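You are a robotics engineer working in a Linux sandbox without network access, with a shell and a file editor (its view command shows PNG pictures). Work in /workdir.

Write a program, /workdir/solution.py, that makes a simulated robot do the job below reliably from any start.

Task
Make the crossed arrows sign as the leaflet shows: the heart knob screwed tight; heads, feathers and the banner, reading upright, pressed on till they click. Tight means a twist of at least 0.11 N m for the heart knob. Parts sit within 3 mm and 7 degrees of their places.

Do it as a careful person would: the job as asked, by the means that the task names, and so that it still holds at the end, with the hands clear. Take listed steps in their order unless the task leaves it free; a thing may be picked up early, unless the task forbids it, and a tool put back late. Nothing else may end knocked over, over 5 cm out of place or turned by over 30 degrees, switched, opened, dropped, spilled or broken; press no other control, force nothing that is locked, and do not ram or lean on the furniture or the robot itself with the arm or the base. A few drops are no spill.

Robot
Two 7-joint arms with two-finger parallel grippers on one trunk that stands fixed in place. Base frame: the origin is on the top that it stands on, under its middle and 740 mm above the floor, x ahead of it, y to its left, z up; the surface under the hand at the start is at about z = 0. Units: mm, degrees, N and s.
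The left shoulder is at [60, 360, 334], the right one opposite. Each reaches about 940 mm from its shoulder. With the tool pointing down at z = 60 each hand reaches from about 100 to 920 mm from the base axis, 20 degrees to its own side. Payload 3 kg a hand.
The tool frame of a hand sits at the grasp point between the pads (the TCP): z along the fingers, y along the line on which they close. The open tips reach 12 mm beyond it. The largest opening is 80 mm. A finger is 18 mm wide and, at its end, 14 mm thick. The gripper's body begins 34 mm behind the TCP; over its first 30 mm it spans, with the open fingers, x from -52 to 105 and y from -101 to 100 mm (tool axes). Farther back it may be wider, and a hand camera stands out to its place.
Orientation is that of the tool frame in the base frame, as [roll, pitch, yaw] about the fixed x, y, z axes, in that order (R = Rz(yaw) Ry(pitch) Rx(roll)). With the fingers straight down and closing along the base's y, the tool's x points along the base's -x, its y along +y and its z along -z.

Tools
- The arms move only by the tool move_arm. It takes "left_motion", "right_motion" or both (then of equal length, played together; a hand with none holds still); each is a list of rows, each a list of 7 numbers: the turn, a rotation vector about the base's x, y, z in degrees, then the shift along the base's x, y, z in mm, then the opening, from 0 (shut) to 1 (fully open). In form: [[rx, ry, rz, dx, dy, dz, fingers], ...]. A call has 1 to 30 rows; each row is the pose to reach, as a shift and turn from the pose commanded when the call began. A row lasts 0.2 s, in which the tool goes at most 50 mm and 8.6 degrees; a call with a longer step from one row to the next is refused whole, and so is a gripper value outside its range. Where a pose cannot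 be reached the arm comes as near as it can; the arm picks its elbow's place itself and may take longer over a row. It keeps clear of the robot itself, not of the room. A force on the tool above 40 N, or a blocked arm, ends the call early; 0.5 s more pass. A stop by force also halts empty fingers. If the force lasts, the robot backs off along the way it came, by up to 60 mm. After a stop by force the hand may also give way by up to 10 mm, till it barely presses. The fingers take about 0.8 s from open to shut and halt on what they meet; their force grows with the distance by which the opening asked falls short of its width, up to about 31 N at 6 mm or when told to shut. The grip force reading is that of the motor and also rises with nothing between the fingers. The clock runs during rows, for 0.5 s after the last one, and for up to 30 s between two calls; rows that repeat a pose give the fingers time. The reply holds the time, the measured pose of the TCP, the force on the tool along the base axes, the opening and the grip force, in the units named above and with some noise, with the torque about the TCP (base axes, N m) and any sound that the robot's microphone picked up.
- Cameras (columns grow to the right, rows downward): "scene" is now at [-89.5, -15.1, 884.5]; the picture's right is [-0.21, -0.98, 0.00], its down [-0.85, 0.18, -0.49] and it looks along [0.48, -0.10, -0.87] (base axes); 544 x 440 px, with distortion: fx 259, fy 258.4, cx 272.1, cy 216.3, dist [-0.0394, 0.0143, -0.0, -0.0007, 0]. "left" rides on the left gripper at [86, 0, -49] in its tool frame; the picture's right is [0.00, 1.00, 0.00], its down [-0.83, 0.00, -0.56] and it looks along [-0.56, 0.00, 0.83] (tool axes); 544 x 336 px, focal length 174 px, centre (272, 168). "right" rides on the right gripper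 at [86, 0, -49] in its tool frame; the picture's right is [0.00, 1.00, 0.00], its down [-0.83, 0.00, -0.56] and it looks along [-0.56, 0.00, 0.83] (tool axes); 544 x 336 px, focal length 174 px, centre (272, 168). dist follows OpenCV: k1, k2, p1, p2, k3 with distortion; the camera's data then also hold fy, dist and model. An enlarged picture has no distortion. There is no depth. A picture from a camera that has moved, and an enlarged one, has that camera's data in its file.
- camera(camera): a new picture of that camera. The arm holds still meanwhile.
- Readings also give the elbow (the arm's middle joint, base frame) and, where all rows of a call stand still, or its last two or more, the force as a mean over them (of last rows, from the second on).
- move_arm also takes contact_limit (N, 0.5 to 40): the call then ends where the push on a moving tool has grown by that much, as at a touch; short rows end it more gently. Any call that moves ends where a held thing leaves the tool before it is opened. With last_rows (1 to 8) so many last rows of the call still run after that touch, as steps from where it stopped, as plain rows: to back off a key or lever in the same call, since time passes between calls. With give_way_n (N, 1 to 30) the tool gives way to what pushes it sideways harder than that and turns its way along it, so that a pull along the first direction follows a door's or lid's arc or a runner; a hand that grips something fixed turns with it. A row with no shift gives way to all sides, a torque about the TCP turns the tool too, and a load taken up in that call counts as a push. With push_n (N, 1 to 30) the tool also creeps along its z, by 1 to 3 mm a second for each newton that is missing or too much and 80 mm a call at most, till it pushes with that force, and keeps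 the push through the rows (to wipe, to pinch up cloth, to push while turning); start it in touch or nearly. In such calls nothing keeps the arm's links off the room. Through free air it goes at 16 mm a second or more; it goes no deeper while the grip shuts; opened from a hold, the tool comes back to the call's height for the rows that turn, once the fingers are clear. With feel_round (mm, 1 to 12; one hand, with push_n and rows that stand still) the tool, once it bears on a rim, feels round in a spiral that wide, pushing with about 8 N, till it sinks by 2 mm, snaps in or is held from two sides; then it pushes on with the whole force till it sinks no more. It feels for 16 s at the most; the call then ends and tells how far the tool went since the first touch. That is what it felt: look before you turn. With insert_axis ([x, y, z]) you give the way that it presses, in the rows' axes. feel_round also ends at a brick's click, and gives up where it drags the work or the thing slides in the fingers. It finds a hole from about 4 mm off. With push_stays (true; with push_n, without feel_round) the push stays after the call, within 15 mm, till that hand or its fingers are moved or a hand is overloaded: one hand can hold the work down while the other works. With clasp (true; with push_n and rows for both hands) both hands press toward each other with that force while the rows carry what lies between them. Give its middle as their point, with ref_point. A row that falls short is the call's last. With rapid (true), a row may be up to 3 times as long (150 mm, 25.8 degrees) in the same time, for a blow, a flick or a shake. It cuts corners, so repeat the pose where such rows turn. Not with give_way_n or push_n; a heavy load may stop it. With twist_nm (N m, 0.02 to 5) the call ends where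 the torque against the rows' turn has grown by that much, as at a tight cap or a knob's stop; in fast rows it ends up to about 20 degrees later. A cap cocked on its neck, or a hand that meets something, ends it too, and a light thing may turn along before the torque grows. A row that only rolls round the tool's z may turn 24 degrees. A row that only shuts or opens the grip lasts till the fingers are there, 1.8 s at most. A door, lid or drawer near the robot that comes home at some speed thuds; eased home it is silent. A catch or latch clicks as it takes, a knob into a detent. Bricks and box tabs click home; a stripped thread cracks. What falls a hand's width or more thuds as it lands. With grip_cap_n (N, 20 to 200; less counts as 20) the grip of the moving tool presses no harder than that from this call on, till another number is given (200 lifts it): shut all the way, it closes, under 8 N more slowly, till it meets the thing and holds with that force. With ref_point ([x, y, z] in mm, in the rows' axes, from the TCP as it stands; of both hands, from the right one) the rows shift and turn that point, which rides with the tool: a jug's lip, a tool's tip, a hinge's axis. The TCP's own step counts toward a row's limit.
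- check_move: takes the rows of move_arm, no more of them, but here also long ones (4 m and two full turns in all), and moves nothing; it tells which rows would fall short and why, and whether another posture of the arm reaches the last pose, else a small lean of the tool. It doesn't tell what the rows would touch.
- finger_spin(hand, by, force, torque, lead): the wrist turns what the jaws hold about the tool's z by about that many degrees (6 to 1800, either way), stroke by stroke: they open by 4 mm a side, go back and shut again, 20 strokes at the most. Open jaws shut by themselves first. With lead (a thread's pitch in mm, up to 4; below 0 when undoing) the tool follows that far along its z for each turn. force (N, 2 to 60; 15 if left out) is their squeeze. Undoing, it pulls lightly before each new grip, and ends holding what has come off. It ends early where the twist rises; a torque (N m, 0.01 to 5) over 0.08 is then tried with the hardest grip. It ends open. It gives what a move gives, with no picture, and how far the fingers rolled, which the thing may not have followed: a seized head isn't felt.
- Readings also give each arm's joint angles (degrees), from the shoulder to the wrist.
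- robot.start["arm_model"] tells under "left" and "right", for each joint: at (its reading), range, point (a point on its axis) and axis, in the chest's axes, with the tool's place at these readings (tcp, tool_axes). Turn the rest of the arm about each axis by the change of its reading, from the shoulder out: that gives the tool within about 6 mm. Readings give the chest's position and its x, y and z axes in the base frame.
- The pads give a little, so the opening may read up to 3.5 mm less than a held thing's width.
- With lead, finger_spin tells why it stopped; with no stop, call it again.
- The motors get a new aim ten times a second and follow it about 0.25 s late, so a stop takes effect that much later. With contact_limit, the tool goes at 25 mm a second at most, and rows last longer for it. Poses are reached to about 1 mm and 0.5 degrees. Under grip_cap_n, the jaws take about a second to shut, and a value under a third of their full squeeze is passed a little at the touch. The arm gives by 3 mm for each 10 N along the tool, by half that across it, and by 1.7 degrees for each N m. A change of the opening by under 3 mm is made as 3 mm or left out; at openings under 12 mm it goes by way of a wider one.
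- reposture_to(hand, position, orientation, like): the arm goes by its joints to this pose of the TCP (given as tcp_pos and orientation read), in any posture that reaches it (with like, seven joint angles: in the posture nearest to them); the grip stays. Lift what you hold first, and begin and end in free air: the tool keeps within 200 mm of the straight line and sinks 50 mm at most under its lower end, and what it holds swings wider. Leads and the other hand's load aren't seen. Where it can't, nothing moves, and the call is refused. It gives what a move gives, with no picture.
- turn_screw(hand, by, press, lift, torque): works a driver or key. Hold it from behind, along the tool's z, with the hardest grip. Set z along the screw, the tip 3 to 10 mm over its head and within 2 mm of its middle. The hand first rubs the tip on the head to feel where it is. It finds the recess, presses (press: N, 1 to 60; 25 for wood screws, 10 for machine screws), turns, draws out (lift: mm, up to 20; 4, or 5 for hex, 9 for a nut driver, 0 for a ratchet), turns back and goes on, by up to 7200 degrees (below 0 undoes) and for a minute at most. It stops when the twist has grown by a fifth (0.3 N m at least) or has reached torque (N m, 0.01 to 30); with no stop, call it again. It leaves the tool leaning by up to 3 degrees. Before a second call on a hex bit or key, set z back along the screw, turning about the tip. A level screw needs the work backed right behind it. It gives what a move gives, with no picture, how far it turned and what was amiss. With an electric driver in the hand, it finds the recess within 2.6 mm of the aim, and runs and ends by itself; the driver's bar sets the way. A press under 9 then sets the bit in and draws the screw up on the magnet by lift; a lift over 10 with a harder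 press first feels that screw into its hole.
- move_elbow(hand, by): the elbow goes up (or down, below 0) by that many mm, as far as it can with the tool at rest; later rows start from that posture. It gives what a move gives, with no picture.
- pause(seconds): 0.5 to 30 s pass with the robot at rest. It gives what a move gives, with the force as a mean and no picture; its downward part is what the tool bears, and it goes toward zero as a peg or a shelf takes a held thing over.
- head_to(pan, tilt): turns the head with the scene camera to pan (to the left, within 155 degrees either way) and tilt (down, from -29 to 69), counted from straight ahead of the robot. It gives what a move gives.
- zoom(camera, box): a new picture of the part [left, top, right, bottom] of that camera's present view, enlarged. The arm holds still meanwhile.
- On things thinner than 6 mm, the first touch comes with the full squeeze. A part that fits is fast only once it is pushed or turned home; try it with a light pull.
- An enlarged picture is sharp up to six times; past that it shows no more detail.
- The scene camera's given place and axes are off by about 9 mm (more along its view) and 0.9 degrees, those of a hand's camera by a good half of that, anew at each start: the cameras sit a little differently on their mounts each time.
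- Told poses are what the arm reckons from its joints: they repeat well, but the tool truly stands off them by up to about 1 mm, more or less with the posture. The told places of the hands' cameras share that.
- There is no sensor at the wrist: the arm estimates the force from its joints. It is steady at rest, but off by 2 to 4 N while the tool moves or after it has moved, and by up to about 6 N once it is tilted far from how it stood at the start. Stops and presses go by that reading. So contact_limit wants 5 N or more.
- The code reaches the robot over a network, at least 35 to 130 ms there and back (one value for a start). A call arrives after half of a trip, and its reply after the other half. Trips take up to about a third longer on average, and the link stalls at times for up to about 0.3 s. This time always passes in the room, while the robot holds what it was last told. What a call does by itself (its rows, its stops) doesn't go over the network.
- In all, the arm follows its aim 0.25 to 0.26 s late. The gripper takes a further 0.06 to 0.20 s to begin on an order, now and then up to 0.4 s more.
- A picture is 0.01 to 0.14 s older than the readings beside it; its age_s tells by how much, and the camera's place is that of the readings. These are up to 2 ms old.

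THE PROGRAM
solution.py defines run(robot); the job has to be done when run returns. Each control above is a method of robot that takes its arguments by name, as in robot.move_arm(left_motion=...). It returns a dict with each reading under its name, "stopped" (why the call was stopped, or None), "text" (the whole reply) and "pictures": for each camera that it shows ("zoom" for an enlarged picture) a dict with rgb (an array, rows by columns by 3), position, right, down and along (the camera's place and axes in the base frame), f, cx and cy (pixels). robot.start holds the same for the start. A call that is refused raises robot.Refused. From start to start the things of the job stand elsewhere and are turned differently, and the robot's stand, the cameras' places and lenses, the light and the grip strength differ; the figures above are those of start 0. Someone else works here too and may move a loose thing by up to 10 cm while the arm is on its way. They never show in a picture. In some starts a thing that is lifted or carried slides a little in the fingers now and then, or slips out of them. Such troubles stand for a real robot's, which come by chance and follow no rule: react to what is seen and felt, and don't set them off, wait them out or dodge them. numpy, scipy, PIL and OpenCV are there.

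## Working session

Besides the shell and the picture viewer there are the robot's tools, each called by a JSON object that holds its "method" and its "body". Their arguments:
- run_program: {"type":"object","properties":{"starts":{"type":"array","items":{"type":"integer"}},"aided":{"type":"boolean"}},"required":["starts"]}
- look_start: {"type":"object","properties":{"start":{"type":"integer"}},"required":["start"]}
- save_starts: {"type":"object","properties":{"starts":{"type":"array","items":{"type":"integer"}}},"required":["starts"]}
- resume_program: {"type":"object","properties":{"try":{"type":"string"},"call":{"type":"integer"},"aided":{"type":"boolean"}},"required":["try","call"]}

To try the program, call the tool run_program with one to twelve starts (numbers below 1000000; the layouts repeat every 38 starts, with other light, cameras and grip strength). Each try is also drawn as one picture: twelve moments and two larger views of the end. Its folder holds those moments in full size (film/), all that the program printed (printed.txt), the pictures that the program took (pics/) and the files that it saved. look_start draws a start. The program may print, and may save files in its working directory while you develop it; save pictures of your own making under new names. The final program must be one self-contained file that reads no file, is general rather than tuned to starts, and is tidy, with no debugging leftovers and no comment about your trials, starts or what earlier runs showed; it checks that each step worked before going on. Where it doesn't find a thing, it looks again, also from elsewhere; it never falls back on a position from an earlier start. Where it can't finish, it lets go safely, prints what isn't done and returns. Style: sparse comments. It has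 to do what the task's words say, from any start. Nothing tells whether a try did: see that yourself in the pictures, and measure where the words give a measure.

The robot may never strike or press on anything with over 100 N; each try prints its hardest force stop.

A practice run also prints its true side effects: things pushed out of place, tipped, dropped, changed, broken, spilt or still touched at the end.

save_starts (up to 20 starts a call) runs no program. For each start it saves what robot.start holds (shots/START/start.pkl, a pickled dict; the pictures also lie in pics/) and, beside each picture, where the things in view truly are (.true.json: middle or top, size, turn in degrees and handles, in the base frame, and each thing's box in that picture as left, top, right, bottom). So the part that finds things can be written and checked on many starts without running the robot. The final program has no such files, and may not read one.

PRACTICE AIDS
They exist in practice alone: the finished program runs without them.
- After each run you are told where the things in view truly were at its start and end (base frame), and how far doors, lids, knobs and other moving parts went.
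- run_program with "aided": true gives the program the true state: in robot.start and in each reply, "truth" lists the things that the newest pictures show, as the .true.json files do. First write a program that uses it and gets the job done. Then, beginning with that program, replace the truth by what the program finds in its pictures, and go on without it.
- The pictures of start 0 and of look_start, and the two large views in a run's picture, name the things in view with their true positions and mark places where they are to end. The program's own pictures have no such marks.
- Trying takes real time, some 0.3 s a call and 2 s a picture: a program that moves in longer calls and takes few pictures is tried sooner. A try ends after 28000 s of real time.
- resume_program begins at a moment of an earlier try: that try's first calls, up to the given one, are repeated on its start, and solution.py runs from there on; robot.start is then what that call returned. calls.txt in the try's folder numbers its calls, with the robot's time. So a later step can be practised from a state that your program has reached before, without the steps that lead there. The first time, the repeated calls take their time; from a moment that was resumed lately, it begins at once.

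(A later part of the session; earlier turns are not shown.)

```bash
cd /workdir; cat dev/src/g_look.py
```

```text
# ---------------------------------------------------------------- the kit, and where it is

TILTS = 0, 15, 30, -10, -20


class Thing:
    """A part of the kit. It belongs at seat, in its host's frame.

    Grips are given as (x, y, turn); spare ones and tilted ones only serve to lay it elsewhere.
    Handles are places on its top where fingertips can press.
    """

    def __init__(self, name, shape, colour, handles, host=None, seat=None, grips=(), spare=()):
        self.name, self.shape, self.colour, self.host, self.seat = name, shape, colour, host, seat
        self.handles = np.c_[handles, shape.height_at(np.array(handles))]
        self.pose, self.placed, self.done = None, False, False
        self.doubts, self.decoys, self.seen_closely = Counter(), [], False
        self.grips = []
        pad = lattice((-9, -50), (9, 50), 0.2)
        for (x, y, yaw), half_turn, tilt in itertools.product([*grips, *spare], (0, 180), TILTS):
            level = frame(x, y, 0, yaw + half_turn)
            across = pad[shape.height_at(apply(level, pad)) > 0][:, 1]
            height = 26 if shape is KNOB else 2 + tip_depth(tilt)
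            pose = level @ tool(0, (across.min() + across.max()) / 2, height, 0, tilt)
            self.grips.append(Grip(pose, np.ptp(across) + 0.6, tilt, (x, y, yaw) in grips and not tilt))

    def goal(self):
        return self.host.pose @ self.seat

    def in_place(self):
        """Whether it stands on its pegs or its stud, home or not."""
        off = inv(self.goal()) @ self.pose
        return norm(off[:2, 3]) < 2.8 and -8 < off[2, 3] < 6 and lean(off) < 6 and (abs(heading(off)) < 4 or self.shape is KNOB)


def tip_depth(tilt):
    """How far the fingertips reach below the TCP."""
    return 12 * np.cos(np.radians(tilt)) + 9 * np.sin(np.radians(abs(tilt)))


def kit():
    """The sign, and its parts in the leaflet's order."""
    sign = Thing('sign', SIGN, PINK, arc(0, 0, 85, n=4))
    arrows = [('white', WHITE, SHAFTS[0], 45), ('brown', BROWN, SHAFTS[1], 135)]
    shafts = [Thing(f'{name} shaft', shape, colour, [(-25, 0), (25, 0), (50, 0)], sign, frame(z=18, yaw=yaw),
                    [(x, 0, 0) for x in (-20, 20, -55, 55)], [(-77, 0, 0), (85, 0, 0)])
              for name, colour, shape, yaw in arrows]
    knob = Thing('heart knob', KNOB, RED, [(0, 0), (-12, 8), (12, 8), (0, -12)], sign, frame(z=38, yaw=32),
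                 [(0, 0, 45), (0, 0, 135)], [(0, 0, 0), (0, 0, 90), (7, 7, 45), (-7, 7, 135)])
    heads = [Thing(f'{name} head', HEAD, colour, [(-11, 0), (12, 0), (-18, 13), (-18, -13)], shaft, frame(95.5, 0, 14),
                   [(-20, 0, 0)], [(0, 0, 90), (-19, 0, 27), (-19, 0, -27), (8, 0, 0)])
             for (name, colour, _, _), shaft in zip(arrows, shafts)]
    feathers = [Thing(f'{name} feather', FEATHER, colour, [(8, 0), (28, 0), (-20, 12), (-20, -12)], shaft, frame(-85, 0, 14),
                      [(8, 0, 0)], [(0, 0, 90), (-10, 0, 0), (-26, 0, 0), (22, 0, 0)])
                for (name, colour, _, _), shaft in zip(arrows, shafts)]
    banner = Thing('banner', BANNER, BLACK, [(0, 0), (-25, 0), (25, 0)], sign, frame(0, -92, 18),
                   [(0, 0, 0)], [(-26, 0, 0), (26, 0, 0)])
    return sign, [*shafts, knob, *heads, *feathers, banner]


class Bench:
    """Keeps track of the room and the kit by the cameras."""
    LOW, HIGH = np.array([0, -950]), np.array([700, 500])

    def __init__(self, robot):
        self.robot, self.room = robot, Room()
        self.sign, self.parts = kit()
        self.arms = [Arm(robot, 'right', self.room, tool(270, -835, 330, 114)), Arm(robot, 'left', self.room, tool(380, 450, 400))]
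        self.arms[0].other, self.arms[1].other = self.arms[::-1]

    def assembly(self):
        return [self.sign] + [part for part in self.parts if part.placed]

    def cover(self, thing):
        return [(other.shape, other.pose) for other in self.assembly() if other is not thing and other.pose is not None]

    def put(self, thing, pose):
        """Notes a thing's pose; what is mounted on it goes along."""
        for part in self.parts:
            if part.placed and part.host is thing:
                self.put(part, pose @ inv(thing.pose) @ part.pose)
        thing.pose = pose

    def match(self, thing, guess, views, loose):
        """The best fit near a rough guess, over the turns that its outline leaves open."""
        spread = (10, 10, 4 * loose, loose, loose, 10)
        if thing is self.sign:
            mounted = [(part.shape, part.colour, inv(thing.pose) @ part.pose) for part in self.assembly()[1:]]
            T, score = sign_turn(fit(SIGN, guess, views, (10, 10, 4 * loose, loose / 4, loose / 4, 0), reach=8)[0], views, mounted), -1
            for x, y in ((0, 0), (0, 0), (2.5, 0), (-2.5, 0), (0, 2.5), (0, -2.5)):
                if score < 0.85:
                    guess = frame(*T[:3, 3], heading(T)) @ frame(x, y)
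                    found = fit(SIGN, guess, views, (*spread[:5], 2), [(shape, guess @ seat) for shape, _, seat in mounted], 4)
                    T, score = max((T, score), found, key=lambda found: found[1])
            return T, score
        turns = range(0, 360, 30) if thing.shape is KNOB else (0,)
        T, score = max((fit(thing.shape, guess @ frame(yaw=turn), views, spread, self.cover(thing), 7) for turn in turns), key=lambda found: found[1])
        if thing.shape is BANNER:
            view = max(views, key=lambda view: view.shows(view.project(apply(T, BANNER.corners))).sum())
            T = T @ frame(yaw=180 * (lettering(T, view) < 0))
        if thing.shape in SHAFTS:
            T, score = fit(thing.shape, shaft_ends(T, views, thing.colour), views, spread, self.cover(thing), 4)
        return T, score

    def recognise(self, thing, views, low=LOW, high=HIGH, arm=None):
        """Looks for a thing in these pictures, and closer with the arm's camera. True if it is found."""
        best, found = {SIGN: 1.15, KNOB: 1.62}.get(thing.shape, 1.33), None
        loose = 0.0 if arm and arm.calibrated else 1.0
        taken = [other.pose[:2, 3] for other in self.assembly() if other is not thing and other.shape is thing.shape]
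        for guess, patch in sightings(thing.shape, thing.colour, views, low, high):
            if patch + 1 < best or any(norm(guess[:2, 3] - at) < 25 for at in taken + thing.decoys * (arm is None)):
                continue
            close = [arm.picture(apply(guess, thing.shape.corners * (1.25, 1.25, 1)))] if arm else views
            T, score = self.match(thing, guess, close, loose)
            if arm: print('   saw', thing.name, xyz(T), round(patch, 2), round(score, 2))  # DEBUG
            if patch + score > best and score > 0.55:
                best, found = patch + score, T
                if best > 1.6:
                    break
        if found is not None:
            if thing.pose is None or apart(thing.pose, found)[0] > 35:
                thing.doubts.clear()
            self.put(thing, flat(found))
            thing.seen_closely = not loose
        return found is not None

    def observe(self, arm, thing, radius=130):
        """Finds a thing anew near its last place, from where the arm is."""
        around = thing.pose[:2, 3]
        reach = radius + thing.shape.radius
        view = arm.picture()
        return self.recognise(thing, [view], around - reach, around + reach, arm) or self.on_sign(arm, thing, view)

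    def on_sign(self, arm, thing, view):
        """Looks for a part that lies on the sign, in its seat or aslant. True if it is found."""
        if thing is self.sign or not arm.calibrated or not self.refine(self.sign, [view]):
            return False
        centre, guesses, best = self.sign.pose[:2, 3], [(thing.goal(), 1)], (None, 0.7)
        for z in (18, 30):
            guesses += sightings(thing.shape, thing.colour, [view], centre - 150, centre + 150, z, 2)
        for guess, _ in guesses:
            close = [arm.picture(apply(guess, thing.shape.corners * (1.3, 1.3, 1)))]
            for pitch, roll in ((0, 0), (14, 0), (-14, 0), (0, 14), (0, -14)):
                T, score = fit(thing.shape, guess @ frame(0, 0, 0, 0, pitch, roll), close, (8, 8, 6, 10, 10, 10), self.cover(thing), 7)
                print('   on sign', thing.name, xyz(inv(self.sign.pose) @ T), round(score, 2))  # DEBUG
                if score > best[1] and self.coloured(thing, T, close) > 0.6:
                    best = T, score
            if best[1] > 0.85:
                break
        if best[0] is not None:
            thing.pose, thing.seen_closely = best[0], True
            thing.placed = thing.in_place()
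        return best[0] is not None

    def coloured(self, thing, T, views):
        """The share of a thing's top that shows its colour."""
        points = lattice(thing.shape.low, thing.shape.high, 3).reshape(-1, 3)
        points[:, 2] = thing.shape.height_at(points)
        found, seen = sample(views, apply(T, points[points[:, 2] > 0]))
        return found[seen, thing.colour].sum() / max(1, seen.sum())

    def refine(self, thing, views, spread=(3, 3, 0.3, 0.1, 0.1, 2), reach=4.0, load=()):
        """Fits a thing where it is thought to be. True if it is there."""
        T, score = fit(thing.shape, thing.pose, views, spread, [*self.cover(thing), *load], reach)
        print('      fit', thing.name, xyz(inv(thing.pose) @ T), round(score, 2))  # DEBUG
        there = score > (0.48 if thing is self.sign else 0.55)
        if there:
            self.put(thing, T if thing.pose[2, 3] else flat(T))
        return there

    def survey(self, things):
        """Looks over the whole table with the scene camera and the parked right hand. Returns what is not found."""
        for arm in sorted(self.arms, key=lambda arm: np.allclose(arm.joints, arm.parked, atol=1)):
            arm.park()
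        self.robot.head_to(pan=-15, tilt=62)
        whole = View(self.robot.camera(camera='scene')['pictures']['scene'])
        views = [View(enlarged(self.robot, 'scene', whole, np.c_[box(x, x + 395, y, y + 340), np.zeros(4)]), whole.table)
                 for x in (0, 395) for y in (-930, -590, -250, 90)]
        if not self.room.table.any():
            self.room.survey([whole, *views])
        missing = [thing for thing in things if not self.recognise(thing, views)]
        if missing:
            view = self.arms[0].picture()
            missing = [thing for thing in missing if not self.recognise(thing, [view], arm=self.arms[0])]
        return missing

    def use(self, arm):
        arm.other.park()
        return arm

    def vantages(self, point, height, arms=None):
        """Poses from which a hand camera sees this point well, the easiest first."""
        options = []
        for arm, yaw, back in itertools.product(arms or self.arms, range(0, 360, 30), (0.3, 0.7)):
            T = frame(*point, yaw=yaw) @ tool(50 - back * height, 0, height)
            options.append((arm.ease(T) + 2 * back + arm.handicap + max(apart(arm.pose, T)) / 400, arm, T))
        return [option[1:] for option in sorted(options, key=lambda option: option[0]) if option[0] < np.inf]

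    def inspect(self, thing, tries=3):
        """Goes to look at a thing's last place from a few sides. True if it is found there."""
        used = []
        for arm, T in self.vantages(thing.pose[:2, 3], 190):
            if len(used) < tries and all(apart(T, other)[1] > 80 for other in used):
                used.append(T)
                try:
                    if not arm.calibrated and thing is not self.sign:
                        self.calibrate(arm)
                    self.use(arm).travel(T)
                except Trouble:
                    continue
                if self.observe(arm, thing, 200):
                    return True
        return False

    def search(self, thing):
        """Looks near the last place, then over the whole table, then from above patch by patch."""
        if thing.pose is not None:
            if self.inspect(thing):
                return
            thing.decoys.append(thing.pose[:2, 3])
        if not self.survey([thing]):
            return
        for x, y in itertools.product((200, 480), (-260, -520, -780, 0, 260)):
            over_table = self.room.bare(lattice((x - 150, y - 150), (x + 150, y + 150), 10)).mean() > 0.1
            for arm, T in self.vantages((x, y), 290)[:int(over_table)]:
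                self.use(arm).travel(T)
                if self.recognise(thing, [arm.picture()], arm=arm):
                    return
        raise Trouble(f'the {thing.name} is nowhere to be seen')

    def calibrate(self, arm):
        """Finds how the hand camera really sits, from three sides of the sign."""
        seen, arm.handicap = [], arm.handicap + 3
        options = [frame(yaw=yaw) @ tool(-back, side, z) for yaw in range(0, 360, 30) for back, side, z in ((35, 40, 170), (70, -40, 210), (150, 0, 210))]
        for _ in range(9):
            poses = [frame(*self.sign.pose[:2, 3]) @ T for T in options]
            costs = [arm.ease(T) + norm(option[:2, 3]) / 100 + sum(4 * max(0, 1 - apart(T, view.hand[0])[1] / 110) for view, _ in seen)
                     for T, option in zip(poses, options)]
            if min(costs) == np.inf:
                break
            options.pop(int(np.argmin(costs)))
            self.use(arm).travel(poses[np.argmin(costs)])
            if not self.observe(arm, self.sign):
                seen = []
                self.search(self.sign)
                continue
            view = arm.picture(apply(self.sign.pose, SIGN.corners))
            T, score = self.match(self.sign, self.sign.pose, [view], 1.0)
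            T, score = fit(SIGN, T, [view], (5, 5, 5, 1, 1, 1), self.cover(self.sign), 1.5)
            seen = seen[-2:] + [(view, T)] * int(score > 0.7)
            if len(seen) == 3 and self.solve_mount(arm, seen):
                return
        raise Trouble(f'the {arm.side} camera could not be calibrated')

    def solve_mount(self, arm, seen):
        rim, guess = np.c_[arc(0, 0, 110, n=8), np.full(8, 18)], self.sign.pose

        def misses(p):
            sign = apply(guess @ frame(p[6], p[7], 0, p[8]), rim)
            off = [apply(view.told @ twist(p[:6]) @ inv(view.pose) @ T, rim) - sign for view, T in seen]
            return np.r_[np.ravel(off), p[:6] / (6, 6, 6, 0.7, 0.7, 0.7)]

        p = optimize.least_squares(misses, np.zeros(9)).x
        error = np.abs(misses(p)[:-6]).max()
        print('   mount', arm.side, p[:6].round(2), round(error, 2))  # DEBUG
        if error < 0.8:
            arm.mount, arm.calibrated, arm.handicap = twist(p[:6]), True, 0.0
            self.put(self.sign, guess @ frame(p[6], p[7], 0, p[8]))
            self.sign.seen_closely = True
            arm.picture()
        return arm.calibrated
```

```bash
cd /workdir; sed -n 1,300p dev/src/h_job.py
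```

```text
# ---------------------------------------------------------------- the job

CARRY, HOVER, LOOK = 66.0, 47.0, 90.0
UNDERSIDE = [(x, y, -35) for x in (-20, 20) for y in range(-100, 101, 25)] + [(x, y, -49) for x in (-52, 80, 95, 111) for y in (-14, 14)]


def about(T, axis, angle):
    return frame(*axis[:2], yaw=angle) @ frame(*-axis[:2]) @ T


def fingertips(grip, clearance=5.0):
    """Points on the table under the opened fingers, in the part's frame."""
    level = frame(*grip.pose[:2, 3], 0, heading(grip.pose))
    return apply(level, [(x, side * (grip.width / 2 + clearance + y), 0) for x in (-8, 0, 8) for y in (3, 9, 15) for side in (1, -1)])


def covers(shape, margin, points):
    within = (points[..., :2] > shape.low - margin) & (points[..., :2] < shape.high + margin)
    return within.all(-1) & (norm(points[..., :2], axis=-1) < shape.radius + margin)


def footprint(shape, margin):
    points = lattice(shape.low - margin + 1, shape.high + margin, 6)
    return points[covers(shape, margin, points)]


class Job(Bench):
    def __init__(self, robot):
        super().__init__(robot)
        self.held = None

    # Planning.

    def seating(self, part, grip_pose, goal):
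        """The hand's poses from above a part's seat down to it; for the knob, on into its first quarter turn."""
        T = goal @ grip_pose
        turns = (-30, -60, -90) if part.shape is KNOB else ()
        return [raised(T, CARRY - goal[2, 3]), T, *[about(T, goal[:3, 3], angle) for angle in turns]]

    def seat_costs(self, part, goal):
        return {(arm, i): arm.ease(*self.seating(part, grip.pose, goal)) + self.sign.doubts[part, arm, i]
                for arm in self.arms for i, grip in enumerate(part.grips) if grip.mounts}

    def cramped(self, T):
        """Whether a tilted hand hangs low over something."""
        low = apply(T, UNDERSIDE)
        over_sign = norm(low[:, :2] - self.sign.pose[:2, 3], axis=1) < 135
        return ((low[:, 2] < 28) & ~self.room.bare(low) | (low[:, 2] < 45) & over_sign).any()

    def grasps(self, part, pose, extra):
        """The ways to take a part from this pose, the easiest first; extra gives what each costs afterwards."""
        options = []
        for (arm, i), cost in extra.items():
            grip = part.grips[i]
            T = pose @ grip.pose
            if pose is part.pose:
                cost += part.doubts[arm, i] + 6 * (1 - self.room.bare(apply(pose, fingertips(grip))).mean())
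                cost += min(1.0, max(apart(arm.pose, raised(T, LOOK))) / 100)
            if cost < np.inf and not self.cramped(T):
                cost += arm.ease(T, raised(T, 40), raised(T, LOOK)) + arm.handicap
                options.append((cost + abs(grip.tilt) / 15 + abs(grip.pose[0, 3]) / 40, arm, i))
        return sorted((option for option in options if option[0] < np.inf), key=lambda option: option[0])

    def any_grasps(self, part, pose):
        return self.grasps(part, pose, {(arm, i): 0.0 for arm in self.arms for i in range(len(part.grips))})

    def spots(self, part, arm, grip, start, seats=None):
        """Bare places near start to lay a part down; with seats, only those from which it can be mounted with ease."""
        points = np.vstack([footprint(part.shape, 22), fingertips(grip, 12)])
        places = lattice((120, -760), (480, 340), 40).reshape(-1, 3)
        poses = [(norm(place[:2] - start[:2, 3]) + abs(turn), frame(*place, heading(start) + turn))
                 for place in places if self.room.bare(place) for turn in (0, 45, -45, 90, -90)]
        for _, pose in sorted(poses, key=lambda option: option[0]):
            T = pose @ grip.pose
            if self.room.bare(apply(pose, points)).all() and not self.cramped(T) and arm.ease(raised(T, CARRY), T) < 4:
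                if seats is None or any(cost - seats[other, i] < 5 for cost, other, i in self.grasps(part, pose, seats)):
                    yield pose

    def plan(self, part, seats):
        """Which arm and grip take the part, in which posture, and where it is laid down first if it can't go straight on."""
        def posture(arm, grip, last):
            T = part.pose @ grip.pose
            arm.chain.load(part.shape, inv(grip.pose))
            run = arm.course([T, raised(T, CARRY)], last)[1]
            arm.chain.load()
            return None if run is None else run[1]

        for _, arm, i in self.grasps(part, part.pose, seats)[:6]:
            like = posture(arm, part.grips[i], self.seating(part, part.grips[i].pose, part.goal()))
            if like is not None:
                return arm, i, like, None
        for _, arm, i in self.any_grasps(part, part.pose)[:3]:
            grip = part.grips[i]
            for spot in itertools.islice(self.spots(part, arm, grip, part.pose, seats), 4):
                like = posture(arm, grip, [raised(spot @ grip.pose, CARRY), spot @ grip.pose])
                if like is not None:
                    return arm, i, like, spot
        return None

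    def presses(self, thing, *shifts):
        """The ways to set the shut fingertips on a thing and go along with these shifts, the easiest first."""
        options = []
        tilts = (0,) if thing.shape in (SIGN, KNOB) or thing.placed else (0, -20, 30)
        handles = thing.handles[:1] if thing.placed else thing.handles
        for arm, (i, handle), yaw, tilt in itertools.product(self.arms, enumerate(handles), range(0, 360, 30), tilts):
            edge = 9 * np.sign(tilt) * np.cos(np.radians(tilt)) - 12 * np.sin(np.radians(tilt))
            local = frame(*handle, yaw) @ tool(-edge, 0, tip_depth(tilt), 0, tilt)
            T = thing.pose @ local
            way = [T, *[shift @ T for shift in shifts]]
            if not any(map(self.cramped, way)):
                cost = arm.ease(*way[::-1], raised(T, 40), raised(T, LOOK)) + arm.handicap + abs(tilt) / 8
                options.append((cost + thing.doubts[arm, i, yaw, tilt] + norm(handle[:2]) / 30, (arm, i, yaw, tilt), local))
        return sorted((option for option in options if option[0] < np.inf), key=lambda option: option[0])

    def shifts(self, thing, cost_at):
        """Short shifts over bare table that bring a thing to an easier place, the best first."""
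        options = []
        for length in (30, 45, 70, 100):
            for x, y in arc(0, 0, length, n=12):
                swept = np.vstack([apply(frame(x * t, y * t) @ thing.pose, footprint(thing.shape, 6)) for t in (0.33, 0.67, 1)])
                swept = swept[~covers(thing.shape, 12, apply(inv(thing.pose), swept))]
                if (~self.room.bare(swept)).sum() <= 0.03 * len(swept):
                    options.append((cost_at(frame(x, y) @ thing.pose) + length / 25, frame(x, y)))
            if any(cost < length / 25 + 3.5 for cost, _ in options):
                break
        return [shift for cost, shift in sorted(options, key=lambda option: option[0]) if cost < min(cost_at(thing.pose), 99)]

    # Handling.

    def approach(self, arm, T, *onward):
        """Takes the hand to where it looks down on the pose T, in a posture that suits T and the poses after it."""
        run = arm.thread([raised(T, LOOK), raised(T, 40), T, *onward])[1]
        self.use(arm).travel(raised(T, LOOK), run and run[0])

    def drag(self, thing, cost_at):
        """Slides a thing under the shut fingertips to an easier place. False if there is no way to."""
        for shift in self.shifts(thing, cost_at)[:3]:
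            for _, key, local in self.presses(thing, between(np.eye(4), shift, 0.5), shift)[:1]:
                arm, T = key[0], thing.pose @ local
                if not arm.calibrated:
                    self.calibrate(arm)
                    return True
                thing.doubts[key] += 3
                self.approach(arm, T, shift @ T)
                before = thing.pose
                if not self.observe(arm, thing):
                    self.search(thing)
                elif apart(before, thing.pose)[0] < 10:
                    self.slide(arm, thing, thing.pose @ local, shift)
                return True
        return False

    def slide(self, arm, thing, T, shift):
        arm.grip(0)
        arm.go(raised(T, 20))
        if not self.refine(thing, [arm.picture()]):
            thing.seen_closely = False
            raise Trouble(f'the {thing.name} is no longer there')
        if arm.lower(raised(T, -0.5)) > 3:
            raise Trouble(f'something is in the way over the {thing.name}')
        arm.push(10)
        start, thing.seen_closely = arm.pose, False
        arm.glide(shift @ arm.aim, speed=4, push_n=10)
        print('   slid', thing.name, xyz(shift), xyz(arm.pose) - xyz(start), arm.force)  # DEBUG
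        arm.unload()
        self.put(thing, frame(*(arm.pose - start)[:2, 3]) @ thing.pose)
        arm.go(raised(arm.pose, LOOK))
        self.observe(arm, thing)

    def take(self, arm, part, i):
        grip = part.grips[i]
        part.doubts[arm, i] += 3
        arm.grip(grip.width + 10)
        arm.go(raised(part.pose @ grip.pose, 30))
        view = arm.picture(apply(part.pose, part.shape.corners * 1.2))
        if not self.refine(part, [view]) or part.shape is BANNER and lettering(part.pose, view) < 0:
            part.seen_closely = False
            raise Trouble(f'the {part.name} no longer lies as it did')
        T = part.pose @ grip.pose
        arm.go(raised(T, 24))
        if arm.lower(T, 1.5) > 2:
            raise Trouble(f'something is in the way beside the {part.name}')
        self.clasp(arm, part, grip)
        print('   grip', part.name, arm.side, i, arm.width, xyz(inv(T) @ arm.pose), arm.force)  # DEBUG
        if not part.pose[2, 3]:
            self.room.table[self.room.cells(*apply(part.pose, lattice(part.shape.low, part.shape.high, 2)).T[:2])] = True
        arm.chain.load(part.shape, self.in_hand)
        arm.go(raised(T, 25), flat(part.pose, CARRY) @ grip.pose, speed=12)
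        part.doubts.clear()

    def clasp(self, arm, part, grip):
        arm.grip(0)
        self.held, self.in_hand = (arm, part, grip), inv(grip.pose)
        self.check_grip()

    def check_grip(self):
        arm, part, grip = self.held
        if abs(arm.width + 1 - grip.width) > (3.5 if grip.mounts else 8):
            raise Trouble(f'the {part.name} is not held as it should be')

    def weigh_up(self, views):
        """Measures how the held part lies in the hand."""
        arm, part, grip = self.held
        self.check_grip()
        for spread, reach in (((2, 1, 1, 0.7, 2, 1), 3.0), ((8, 2, 4, 3, 10, 3), 8.0)):
            T, score = fit(part.shape, arm.pose @ self.in_hand, views, spread, self.cover(part), reach)
            print('      held', xyz(grip.pose @ inv(arm.pose) @ T), round(score, 2))  # DEBUG
            mm, degrees = apart(T @ grip.pose, arm.pose)
            if score > 0.55 and mm < 12 and degrees < 12:
                self.in_hand = inv(arm.pose) @ T
                return
        raise Trouble(f'the {part.name} has slid too far in the fingers')

    def let_go(self, clearance=10):
        """Opens the hand where it is and lifts it clear."""
        arm, part, grip = self.held
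        part.pose, part.seen_closely, self.held = arm.pose @ self.in_hand, False, None
        if not part.placed:
            part.pose = flat(part.pose)
        arm.chain.load()
        arm.unload()
        arm.grip(max(arm.width, grip.width) + clearance)
        arm.go(raised(arm.aim, 25), speed=6)
        arm.go(raised(arm.aim, LOOK - 25))

    def lay(self, spots):
        """Lays the held part on the first of these spots that it can get to and that is still bare."""
        arm, part, grip = self.held
        for spot in spots:
            T = spot @ inv(self.in_hand)
            if arm.course([arm.pose], [raised(T, CARRY), T], arm.joints)[1] is None:
                continue
            arm.carry(raised(T, CARRY), T)
            before = self.room.table.copy()
            view = arm.picture()
            points = apply(spot, footprint(part.shape, 5))
            hidden = view.hidden(points, [(part.shape, raised(arm.pose @ self.in_hand, dz)) for dz in (-4, 0, 4)])
            bare = self.room.bare(points[~hidden])
            self.room.table |= before
            if (~bare).sum() > 0.15 * len(points):
                self.room.table[self.room.cells(*points[~hidden][~bare].T[:2])] = False
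                continue
            arm.go(raised(T, 30))
            arm.lower(raised(T, -0.3))
            return self.let_go()
        raise Trouble(f'there is no room to lay down the {part.name}')

    # Mounting.

    def line_up(self):
        """Brings the held part exactly over its seat, going by pictures that show both."""
        arm, part, _ = self.held
        for _ in range(4):
            arm.carry(*self.seating(part, inv(self.in_hand), part.goal()))
            self.check_grip()
            if self.refine(self.sign, [arm.picture()], reach=6.0, load=[(part.shape, arm.pose @ self.in_hand)]):
                break
            arm.go(at_height(arm.pose, 210))
            if not self.observe(arm, self.sign):
                self.sign.seen_closely = False
                raise Trouble('the sign is no longer there')
        views = [arm.lens]
        for attempt in range(5):
            near = part.shape.corners[np.abs(part.shape.corners[:, 0]) < 50]
            wanted = np.vstack([apply(part.goal(), np.c_[box(-50, 50, -25, 25), np.zeros(4)]), apply(arm.pose @ self.in_hand, near)])
            views = [arm.picture()] * bool(attempt) + views[:not attempt]
            views.append(arm.picture(wanted))
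            self.weigh_up(views)
            load = [(part.shape, arm.pose @ self.in_hand)]
            if not self.refine(self.sign, views, (2, 2, 0.5, 0.1, 0.1, 1), 3.0, load):
                raise Trouble(f'the seat of the {part.name} is not to be seen')
            if part.host.placed:
                self.refine(part.host, views, (0.7, 0.7, 0.3, 0.1, 0.1, 0.7), 1.5, load)
            goal = flat(part.goal(), HOVER)
            T = goal @ inv(self.in_hand)
            print('    off', xyz(inv(goal) @ arm.pose @ self.in_hand))  # DEBUG
            if max(apart(arm.pose, T)) < 1.8:
                return at_height(goal, self.height(part)) @ inv(self.in_hand)
            arm.go(T, speed=8)
        raise Trouble(f'the {part.name} could not be lined up')

    def height(self, part):
        return part.seat[2, 3] + (self.height(part.host) if part.host.host else 0)

    def insert(self, arm, part, T):
        """Lowers the held part onto its pegs, and tries round about where it lands on their tips. True once it is on."""
        pressed = part.shape in (HEAD, FEATHER, BANNER)
        limit, above = 6 if pressed else 2.5, raised(T, HOVER - self.height(part))
        for x, y in [(0, 0), *arc(0, 0, 1.2, n=5 * (part.shape not in SHAFTS))]:
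            arm.go(frame(x, y) @ above, speed=4)
            short = arm.lower(frame(x, y, -0.5) @ T)
            print('    short', round(short, 2), arm.force, xyz(inv(T) @ arm.pose))  # DEBUG
            if short > limit and pressed:
                arm.push(13)
                print('    nudge', arm.force, xyz(inv(T) @ arm.pose))  # DEBUG
            if arm.pose[2, 3] - T[2, 3] < limit:
                return True
            arm.unload()
```

```bash
cd /workdir; sed -n 300,560p dev/src/h_job.py
```

```text
            arm.unload()
            arm.go(at_height(arm.aim, above[2, 3]), speed=4)
        return False

    def attach(self):
        arm, part, _ = self.held
        clicks = arm.clicks
        for _ in range(3):
            T = self.line_up()
            if self.insert(arm, part, T):
                break
            arm.go(raised(T, CARRY - self.height(part)), speed=8)
        else:
            raise Trouble(f'the {part.name} does not go on')
        part.pose, part.placed = arm.pose @ self.in_hand, True
        if part.shape is KNOB:
            return self.screw(part)
        arm.push(8 if part.shape in SHAFTS else 30)
        print('    push', arm.force, xyz(inv(T) @ arm.pose))  # DEBUG
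        part.done = arm.clicks > clicks and part.shape not in SHAFTS
        self.let_go()
        part.pose = part.goal()
        self.confirm(arm, part)

    def confirm(self, arm, part):
        """Checks by eye that the part sits in its place. A shaft is done once it lies flat there."""
        views = [arm.picture(), arm.picture(apply(part.pose, part.shape.corners * 1.3))]
        self.sign.seen_closely = self.refine(self.sign, views)
        there = self.refine(part, views, (1.5, 1.5, 1, 0.5, 1, 2)) and part.in_place()
        if not there and not part.done:
            part.pose, part.placed, part.seen_closely = flat(part.pose), False, False
            raise Trouble(f'the {part.name} does not sit right')
        if part.shape in SHAFTS:
            part.done = part.pose[2, 3] < self.height(part) + 2 and lean(part.pose) < 1.5
        if part.done:
            part.pose = flat(part.pose if there else part.goal(), self.height(part))

    def press(self, part):
        """Presses a part that stands in its place home with the shut fingertips."""
        for _, key, local in self.presses(part)[:1]:
            arm = key[0]
            if not arm.calibrated:
                return self.calibrate(arm)
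            part.doubts[key] += 2
            self.approach(arm, part.pose @ local)
            if not self.refine(self.sign, [arm.picture()]):
                return self.search(self.sign)
            self.confirm(arm, part)
            T, clicks = flat(part.pose, self.height(part)) @ local, arm.clicks
            arm.grip(0)
            arm.go(raised(T, 18))
            arm.lower(raised(T, -0.5))
            arm.push(10 if part.shape in SHAFTS else 32, 3)
            proud = arm.pose[2, 3] - T[2, 3]
            print('    press', proud, arm.force)  # DEBUG
            part.done = part.shape not in SHAFTS and (arm.clicks > clicks or proud < 0.3)
            arm.unload()
            arm.go(raised(T, LOOK), speed=15)
            self.confirm(arm, part)
        if not part.done:
            part.placed = sum(part.doubts.values()) < 3
            raise Trouble(f'the {part.name} is not pressed home')

    def retake(self, knob):
        """Grips the knob where it stands on the stud, and goes on turning it."""
        seats = self.seat_costs(knob, knob.pose)
        arm, i = min(seats, key=seats.get)
        if not arm.calibrated:
            return self.calibrate(arm)
        self.sign.doubts[knob, arm, i] += 2.5
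        grip = knob.grips[i]
        self.approach(arm, knob.pose @ grip.pose, *self.seating(knob, grip.pose, knob.pose)[2:])
        if not self.refine(self.sign, [arm.picture()]):
            return self.search(self.sign)
        centred, before = frame(*self.sign.pose[:2, 3], 35), knob.pose
        views = [arm.picture(apply(centred, KNOB.corners * 1.5))]
        knob.pose, score = self.match(knob, centred, views, 0.2)
        if score < 0.75 or norm(knob.pose[:2, 3] - centred[:2, 3]) > 3:
            knob.placed = knob.seen_closely = False
            raise Trouble('the knob is not on the stud')
        knob.pose = centred @ frame(yaw=heading(knob.pose))
        if apart(before, knob.pose)[1] < 20:
            arm.grip(70)
            arm.go(raised(knob.pose @ grip.pose, 30))
            if arm.lower(knob.pose @ grip.pose, 1.5) > 2:
                raise Trouble('something is in the way beside the knob')
            self.clasp(arm, knob, grip)
            self.screw(knob)

    def screw(self, knob):
        """Turns the held knob home, stroke by stroke, pushing so that the sign stays put."""
        arm = self.held[0]
        for _ in range(40):
            axis = (arm.pose @ self.in_hand)[:3, 3]
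            way = [about(arm.aim, axis, -angle) for angle in range(30, 181, 30)]
            count = next((n for n in (6, 4, 3) if arm.ease(*way[:n]) < np.inf and arm.can_follow(*way[:n])), 0)
            if not count:
                return self.let_go(20)
            stopped = self.turn(arm, axis, 30 * count, 10, twist_nm=0.35)
            print('    turn', xyz(inv(self.sign.pose) @ arm.pose @ self.in_hand), arm.moment, (stopped or '')[:40])  # DEBUG
            self.check_grip()
            self.put(self.sign, frame(*axis[:2], 0, heading(self.sign.pose)))
            if (stopped or arm.moment[2] > 0.3) and self.tighten(arm, axis):
                self.let_go(20)
                views = [arm.picture(), arm.picture(apply(knob.pose, KNOB.corners * 1.3))]
                knob.done = self.refine(knob, views, (2, 2, 2, 0.3, 0.3, 4)) and knob.pose[2, 3] < 35
                knob.pose = frame(*self.sign.pose[:2, 3], 32, heading(knob.pose))
                self.sign.seen_closely = self.refine(self.sign, views)
                return
            self.regrip(arm, knob, axis)
        raise Trouble('the knob does not get tight')

    def tighten(self, arm, axis):
        """Turns a little further, toward upright, and feels whether the twist stays."""
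        self.turn(arm, axis, np.clip(heading(inv(self.sign.pose) @ arm.pose @ self.in_hand), 4, 10), 18)
        twists = [arm.moment[2]]
        for _ in range(3):
            arm.rest()
            twists.append(arm.moment[2])
        print('    twist', np.round(twists, 2), xyz(inv(self.sign.pose) @ arm.pose @ self.in_hand))  # DEBUG
        return np.mean(twists) > 0.22

    def sweep(self, arm, T, axis):
        return next((angle for angle in (180, 90) if arm.ease(*[about(T, axis, -a) for a in range(0, angle + 1, 30)]) < np.inf), 0)

    def turn(self, arm, axis, angle, force, **options):
        """Turns the hand clockwise round the axis, and sets it upright on the way."""
        level = untwist(frame(yaw=heading(arm.aim), roll=180) @ inv(arm.aim))[3:]
        turns = [frame(yaw=-a) @ twist(np.r_[0, 0, 0, level * min(1, a / 30)])
                 for a in np.linspace(0, angle * 0.9995, max(6, int(angle / 6)) + 1)[1:]]
        rows = {arm.side + '_motion': [[*untwist(T)[3:], 0, 0, 0, 0] for T in turns]}
        return arm.call('move_arm', arm.aim, **rows, push_n=force, ref_point=[*(axis - arm.pose[:3, 3])[:2], 0.0], **options)

    def regrip(self, arm, knob, axis):
        arm.unload()
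        knob.pose = frame(*axis[:2], (arm.pose @ self.in_hand)[2, 3], heading(arm.pose @ self.in_hand))
        self.held, now = None, heading(arm.pose)
        arm.chain.load()
        arm.grip(78)
        options = []
        for grip in (grip for grip in knob.grips if grip.mounts):
            T = knob.pose @ grip.pose
            back = (heading(T) - now + 45) % 360 - 45
            way = [between(arm.pose, about(T, T[:3, 3], -back), t) for t in np.linspace(0, 1, int(abs(back) / 30) + 2)]
            way = [about(W, W[:3, 3], back * t) for W, t in zip(way, np.linspace(0, 1, len(way)))]
            cost = arm.thread(way + [about(T, axis, -a) for a in (30, 60, 90)], arm.joints)[0]
            options.append((cost - self.sweep(arm, T, axis) / 45 + abs(back - 180) / 200, grip, way))
        cost, grip, way = min(options, key=lambda option: option[0])
        if cost == np.inf:
            raise Trouble('the knob cannot be turned from here')
        arm.go(*way[1:])
        seen, score = fit(KNOB, knob.pose, [arm.picture(apply(knob.pose, KNOB.corners * 1.4))], (2, 2, 1.5, 0.1, 0.1, 5), reach=4)
        print('      knob', xyz(inv(knob.pose) @ seen), round(score, 2))  # DEBUG
        if score < 0.6:
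            raise Trouble('the knob is not where it was left')
        if norm((seen - knob.pose)[:2, 3]) > 2.5 or apart(seen, knob.pose)[1] > 4:
            arm.go(frame(*seen[:2, 3], knob.pose[2, 3], heading(seen)) @ grip.pose, speed=8)
        self.clasp(arm, knob, grip)

    # The whole.

    def advance(self, part):
        """Does the next thing that the part needs."""
        if not self.sign.seen_closely:
            vantages = [] if self.sign.pose is None else self.vantages(self.sign.pose[:2, 3], 190)
            if vantages and not vantages[0][0].calibrated:
                return self.calibrate(vantages[0][0])
            return self.search(self.sign)
        if part.pose is None:
            return self.search(part)
        if part.placed:
            return self.retake(part) if part.shape is KNOB else self.press(part)
        seats = self.seat_costs(part, part.goal())
        if min(seats.values()) > 7 and self.drag(self.sign, lambda pose: min(self.seat_costs(part, pose @ inv(self.sign.pose) @ part.goal()).values())):
            return
        way = self.plan(part, seats)
        if way is None:
            if not part.seen_closely:
                return self.search(part)
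            if min(seats.values()) < np.inf and self.drag(part, lambda pose: min([cost for cost, *_ in self.any_grasps(part, pose)] + [np.inf])):
                return
            raise Trouble(f'the {part.name} or its seat is out of reach')
        arm, i, like, spot = way
        if not arm.calibrated:
            return self.calibrate(arm)
        T = raised(part.pose @ part.grips[i].pose, LOOK)
        if not part.seen_closely or max(apart(arm.pose, T)) > 30 or np.abs(arm.joints - like).max() > 70:
            part.doubts[arm, i] += 4
            self.use(arm).travel(T, like)
            part.doubts[arm, i] -= 4
            if not self.observe(arm, part):
                self.search(part)
            return
        self.take(arm, part, i)
        if spot is None:
            self.sign.doubts[part, arm, i] += 2.5
            self.attach()
        else:
            self.lay(itertools.chain([spot], itertools.islice(self.spots(part, arm, part.grips[i], spot, seats), 3)))

    def recover(self):
        """Frees the hands after a step went wrong: what is held is laid down on bare table."""
        if self.held:
            arm, part, grip = self.held
            if arm.width > 5 and arm.pose[2, 3] > grip.pose[2, 3] + 5 and not part.placed:
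                try:
                    arm.go(raised(arm.pose, CARRY - (arm.pose @ self.in_hand)[2, 3]), speed=8)
                    self.lay(itertools.islice(self.spots(part, arm, grip, arm.pose @ self.in_hand), 12))
                except (Trouble, self.robot.Refused):
                    if self.held and arm.width > 5:
                        arm.lower(at_height(arm.pose, grip.pose[2, 3]))
        if self.held:
            self.let_go()
        for arm in self.arms:
            if arm.pose[2, 3] < LOOK:
                arm.unload()
                arm.go(at_height(arm.aim, LOOK + 14), speed=10)

    def attempt(self, step, *arguments):
        """Runs a step. False if it went wrong."""
        try:
            step(*arguments)
        except (Trouble, self.robot.Refused) as trouble:
            print(f'Setback: {trouble}.')
            print('      at', self.robot.n, [f'{f.name}:{f.lineno}' for f in _tb.extract_tb(trouble.__traceback__)][1:])  # DEBUG
            return False
        return True

    def complete(self, part):
        """Works on a part till it is on; gives up after several setbacks."""
        setbacks = 0
        for _ in range(60):
            if part.done or setbacks > 11:
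                break
            if not self.attempt(self.advance, part):
                setbacks += 1
                self.attempt(self.recover)
        return part.done

    def work(self):
        self.attempt(self.survey, [self.sign, *self.parts])
        for part in self.parts:
            print('==', part.name, 'call', self.robot.n)  # DEBUG
            if not self.complete(part):
                break
        self.attempt(self.recover)
        for arm in sorted(self.arms, key=lambda arm: np.allclose(arm.joints, arm.parked, atol=1)):
            self.attempt(arm.park)
```

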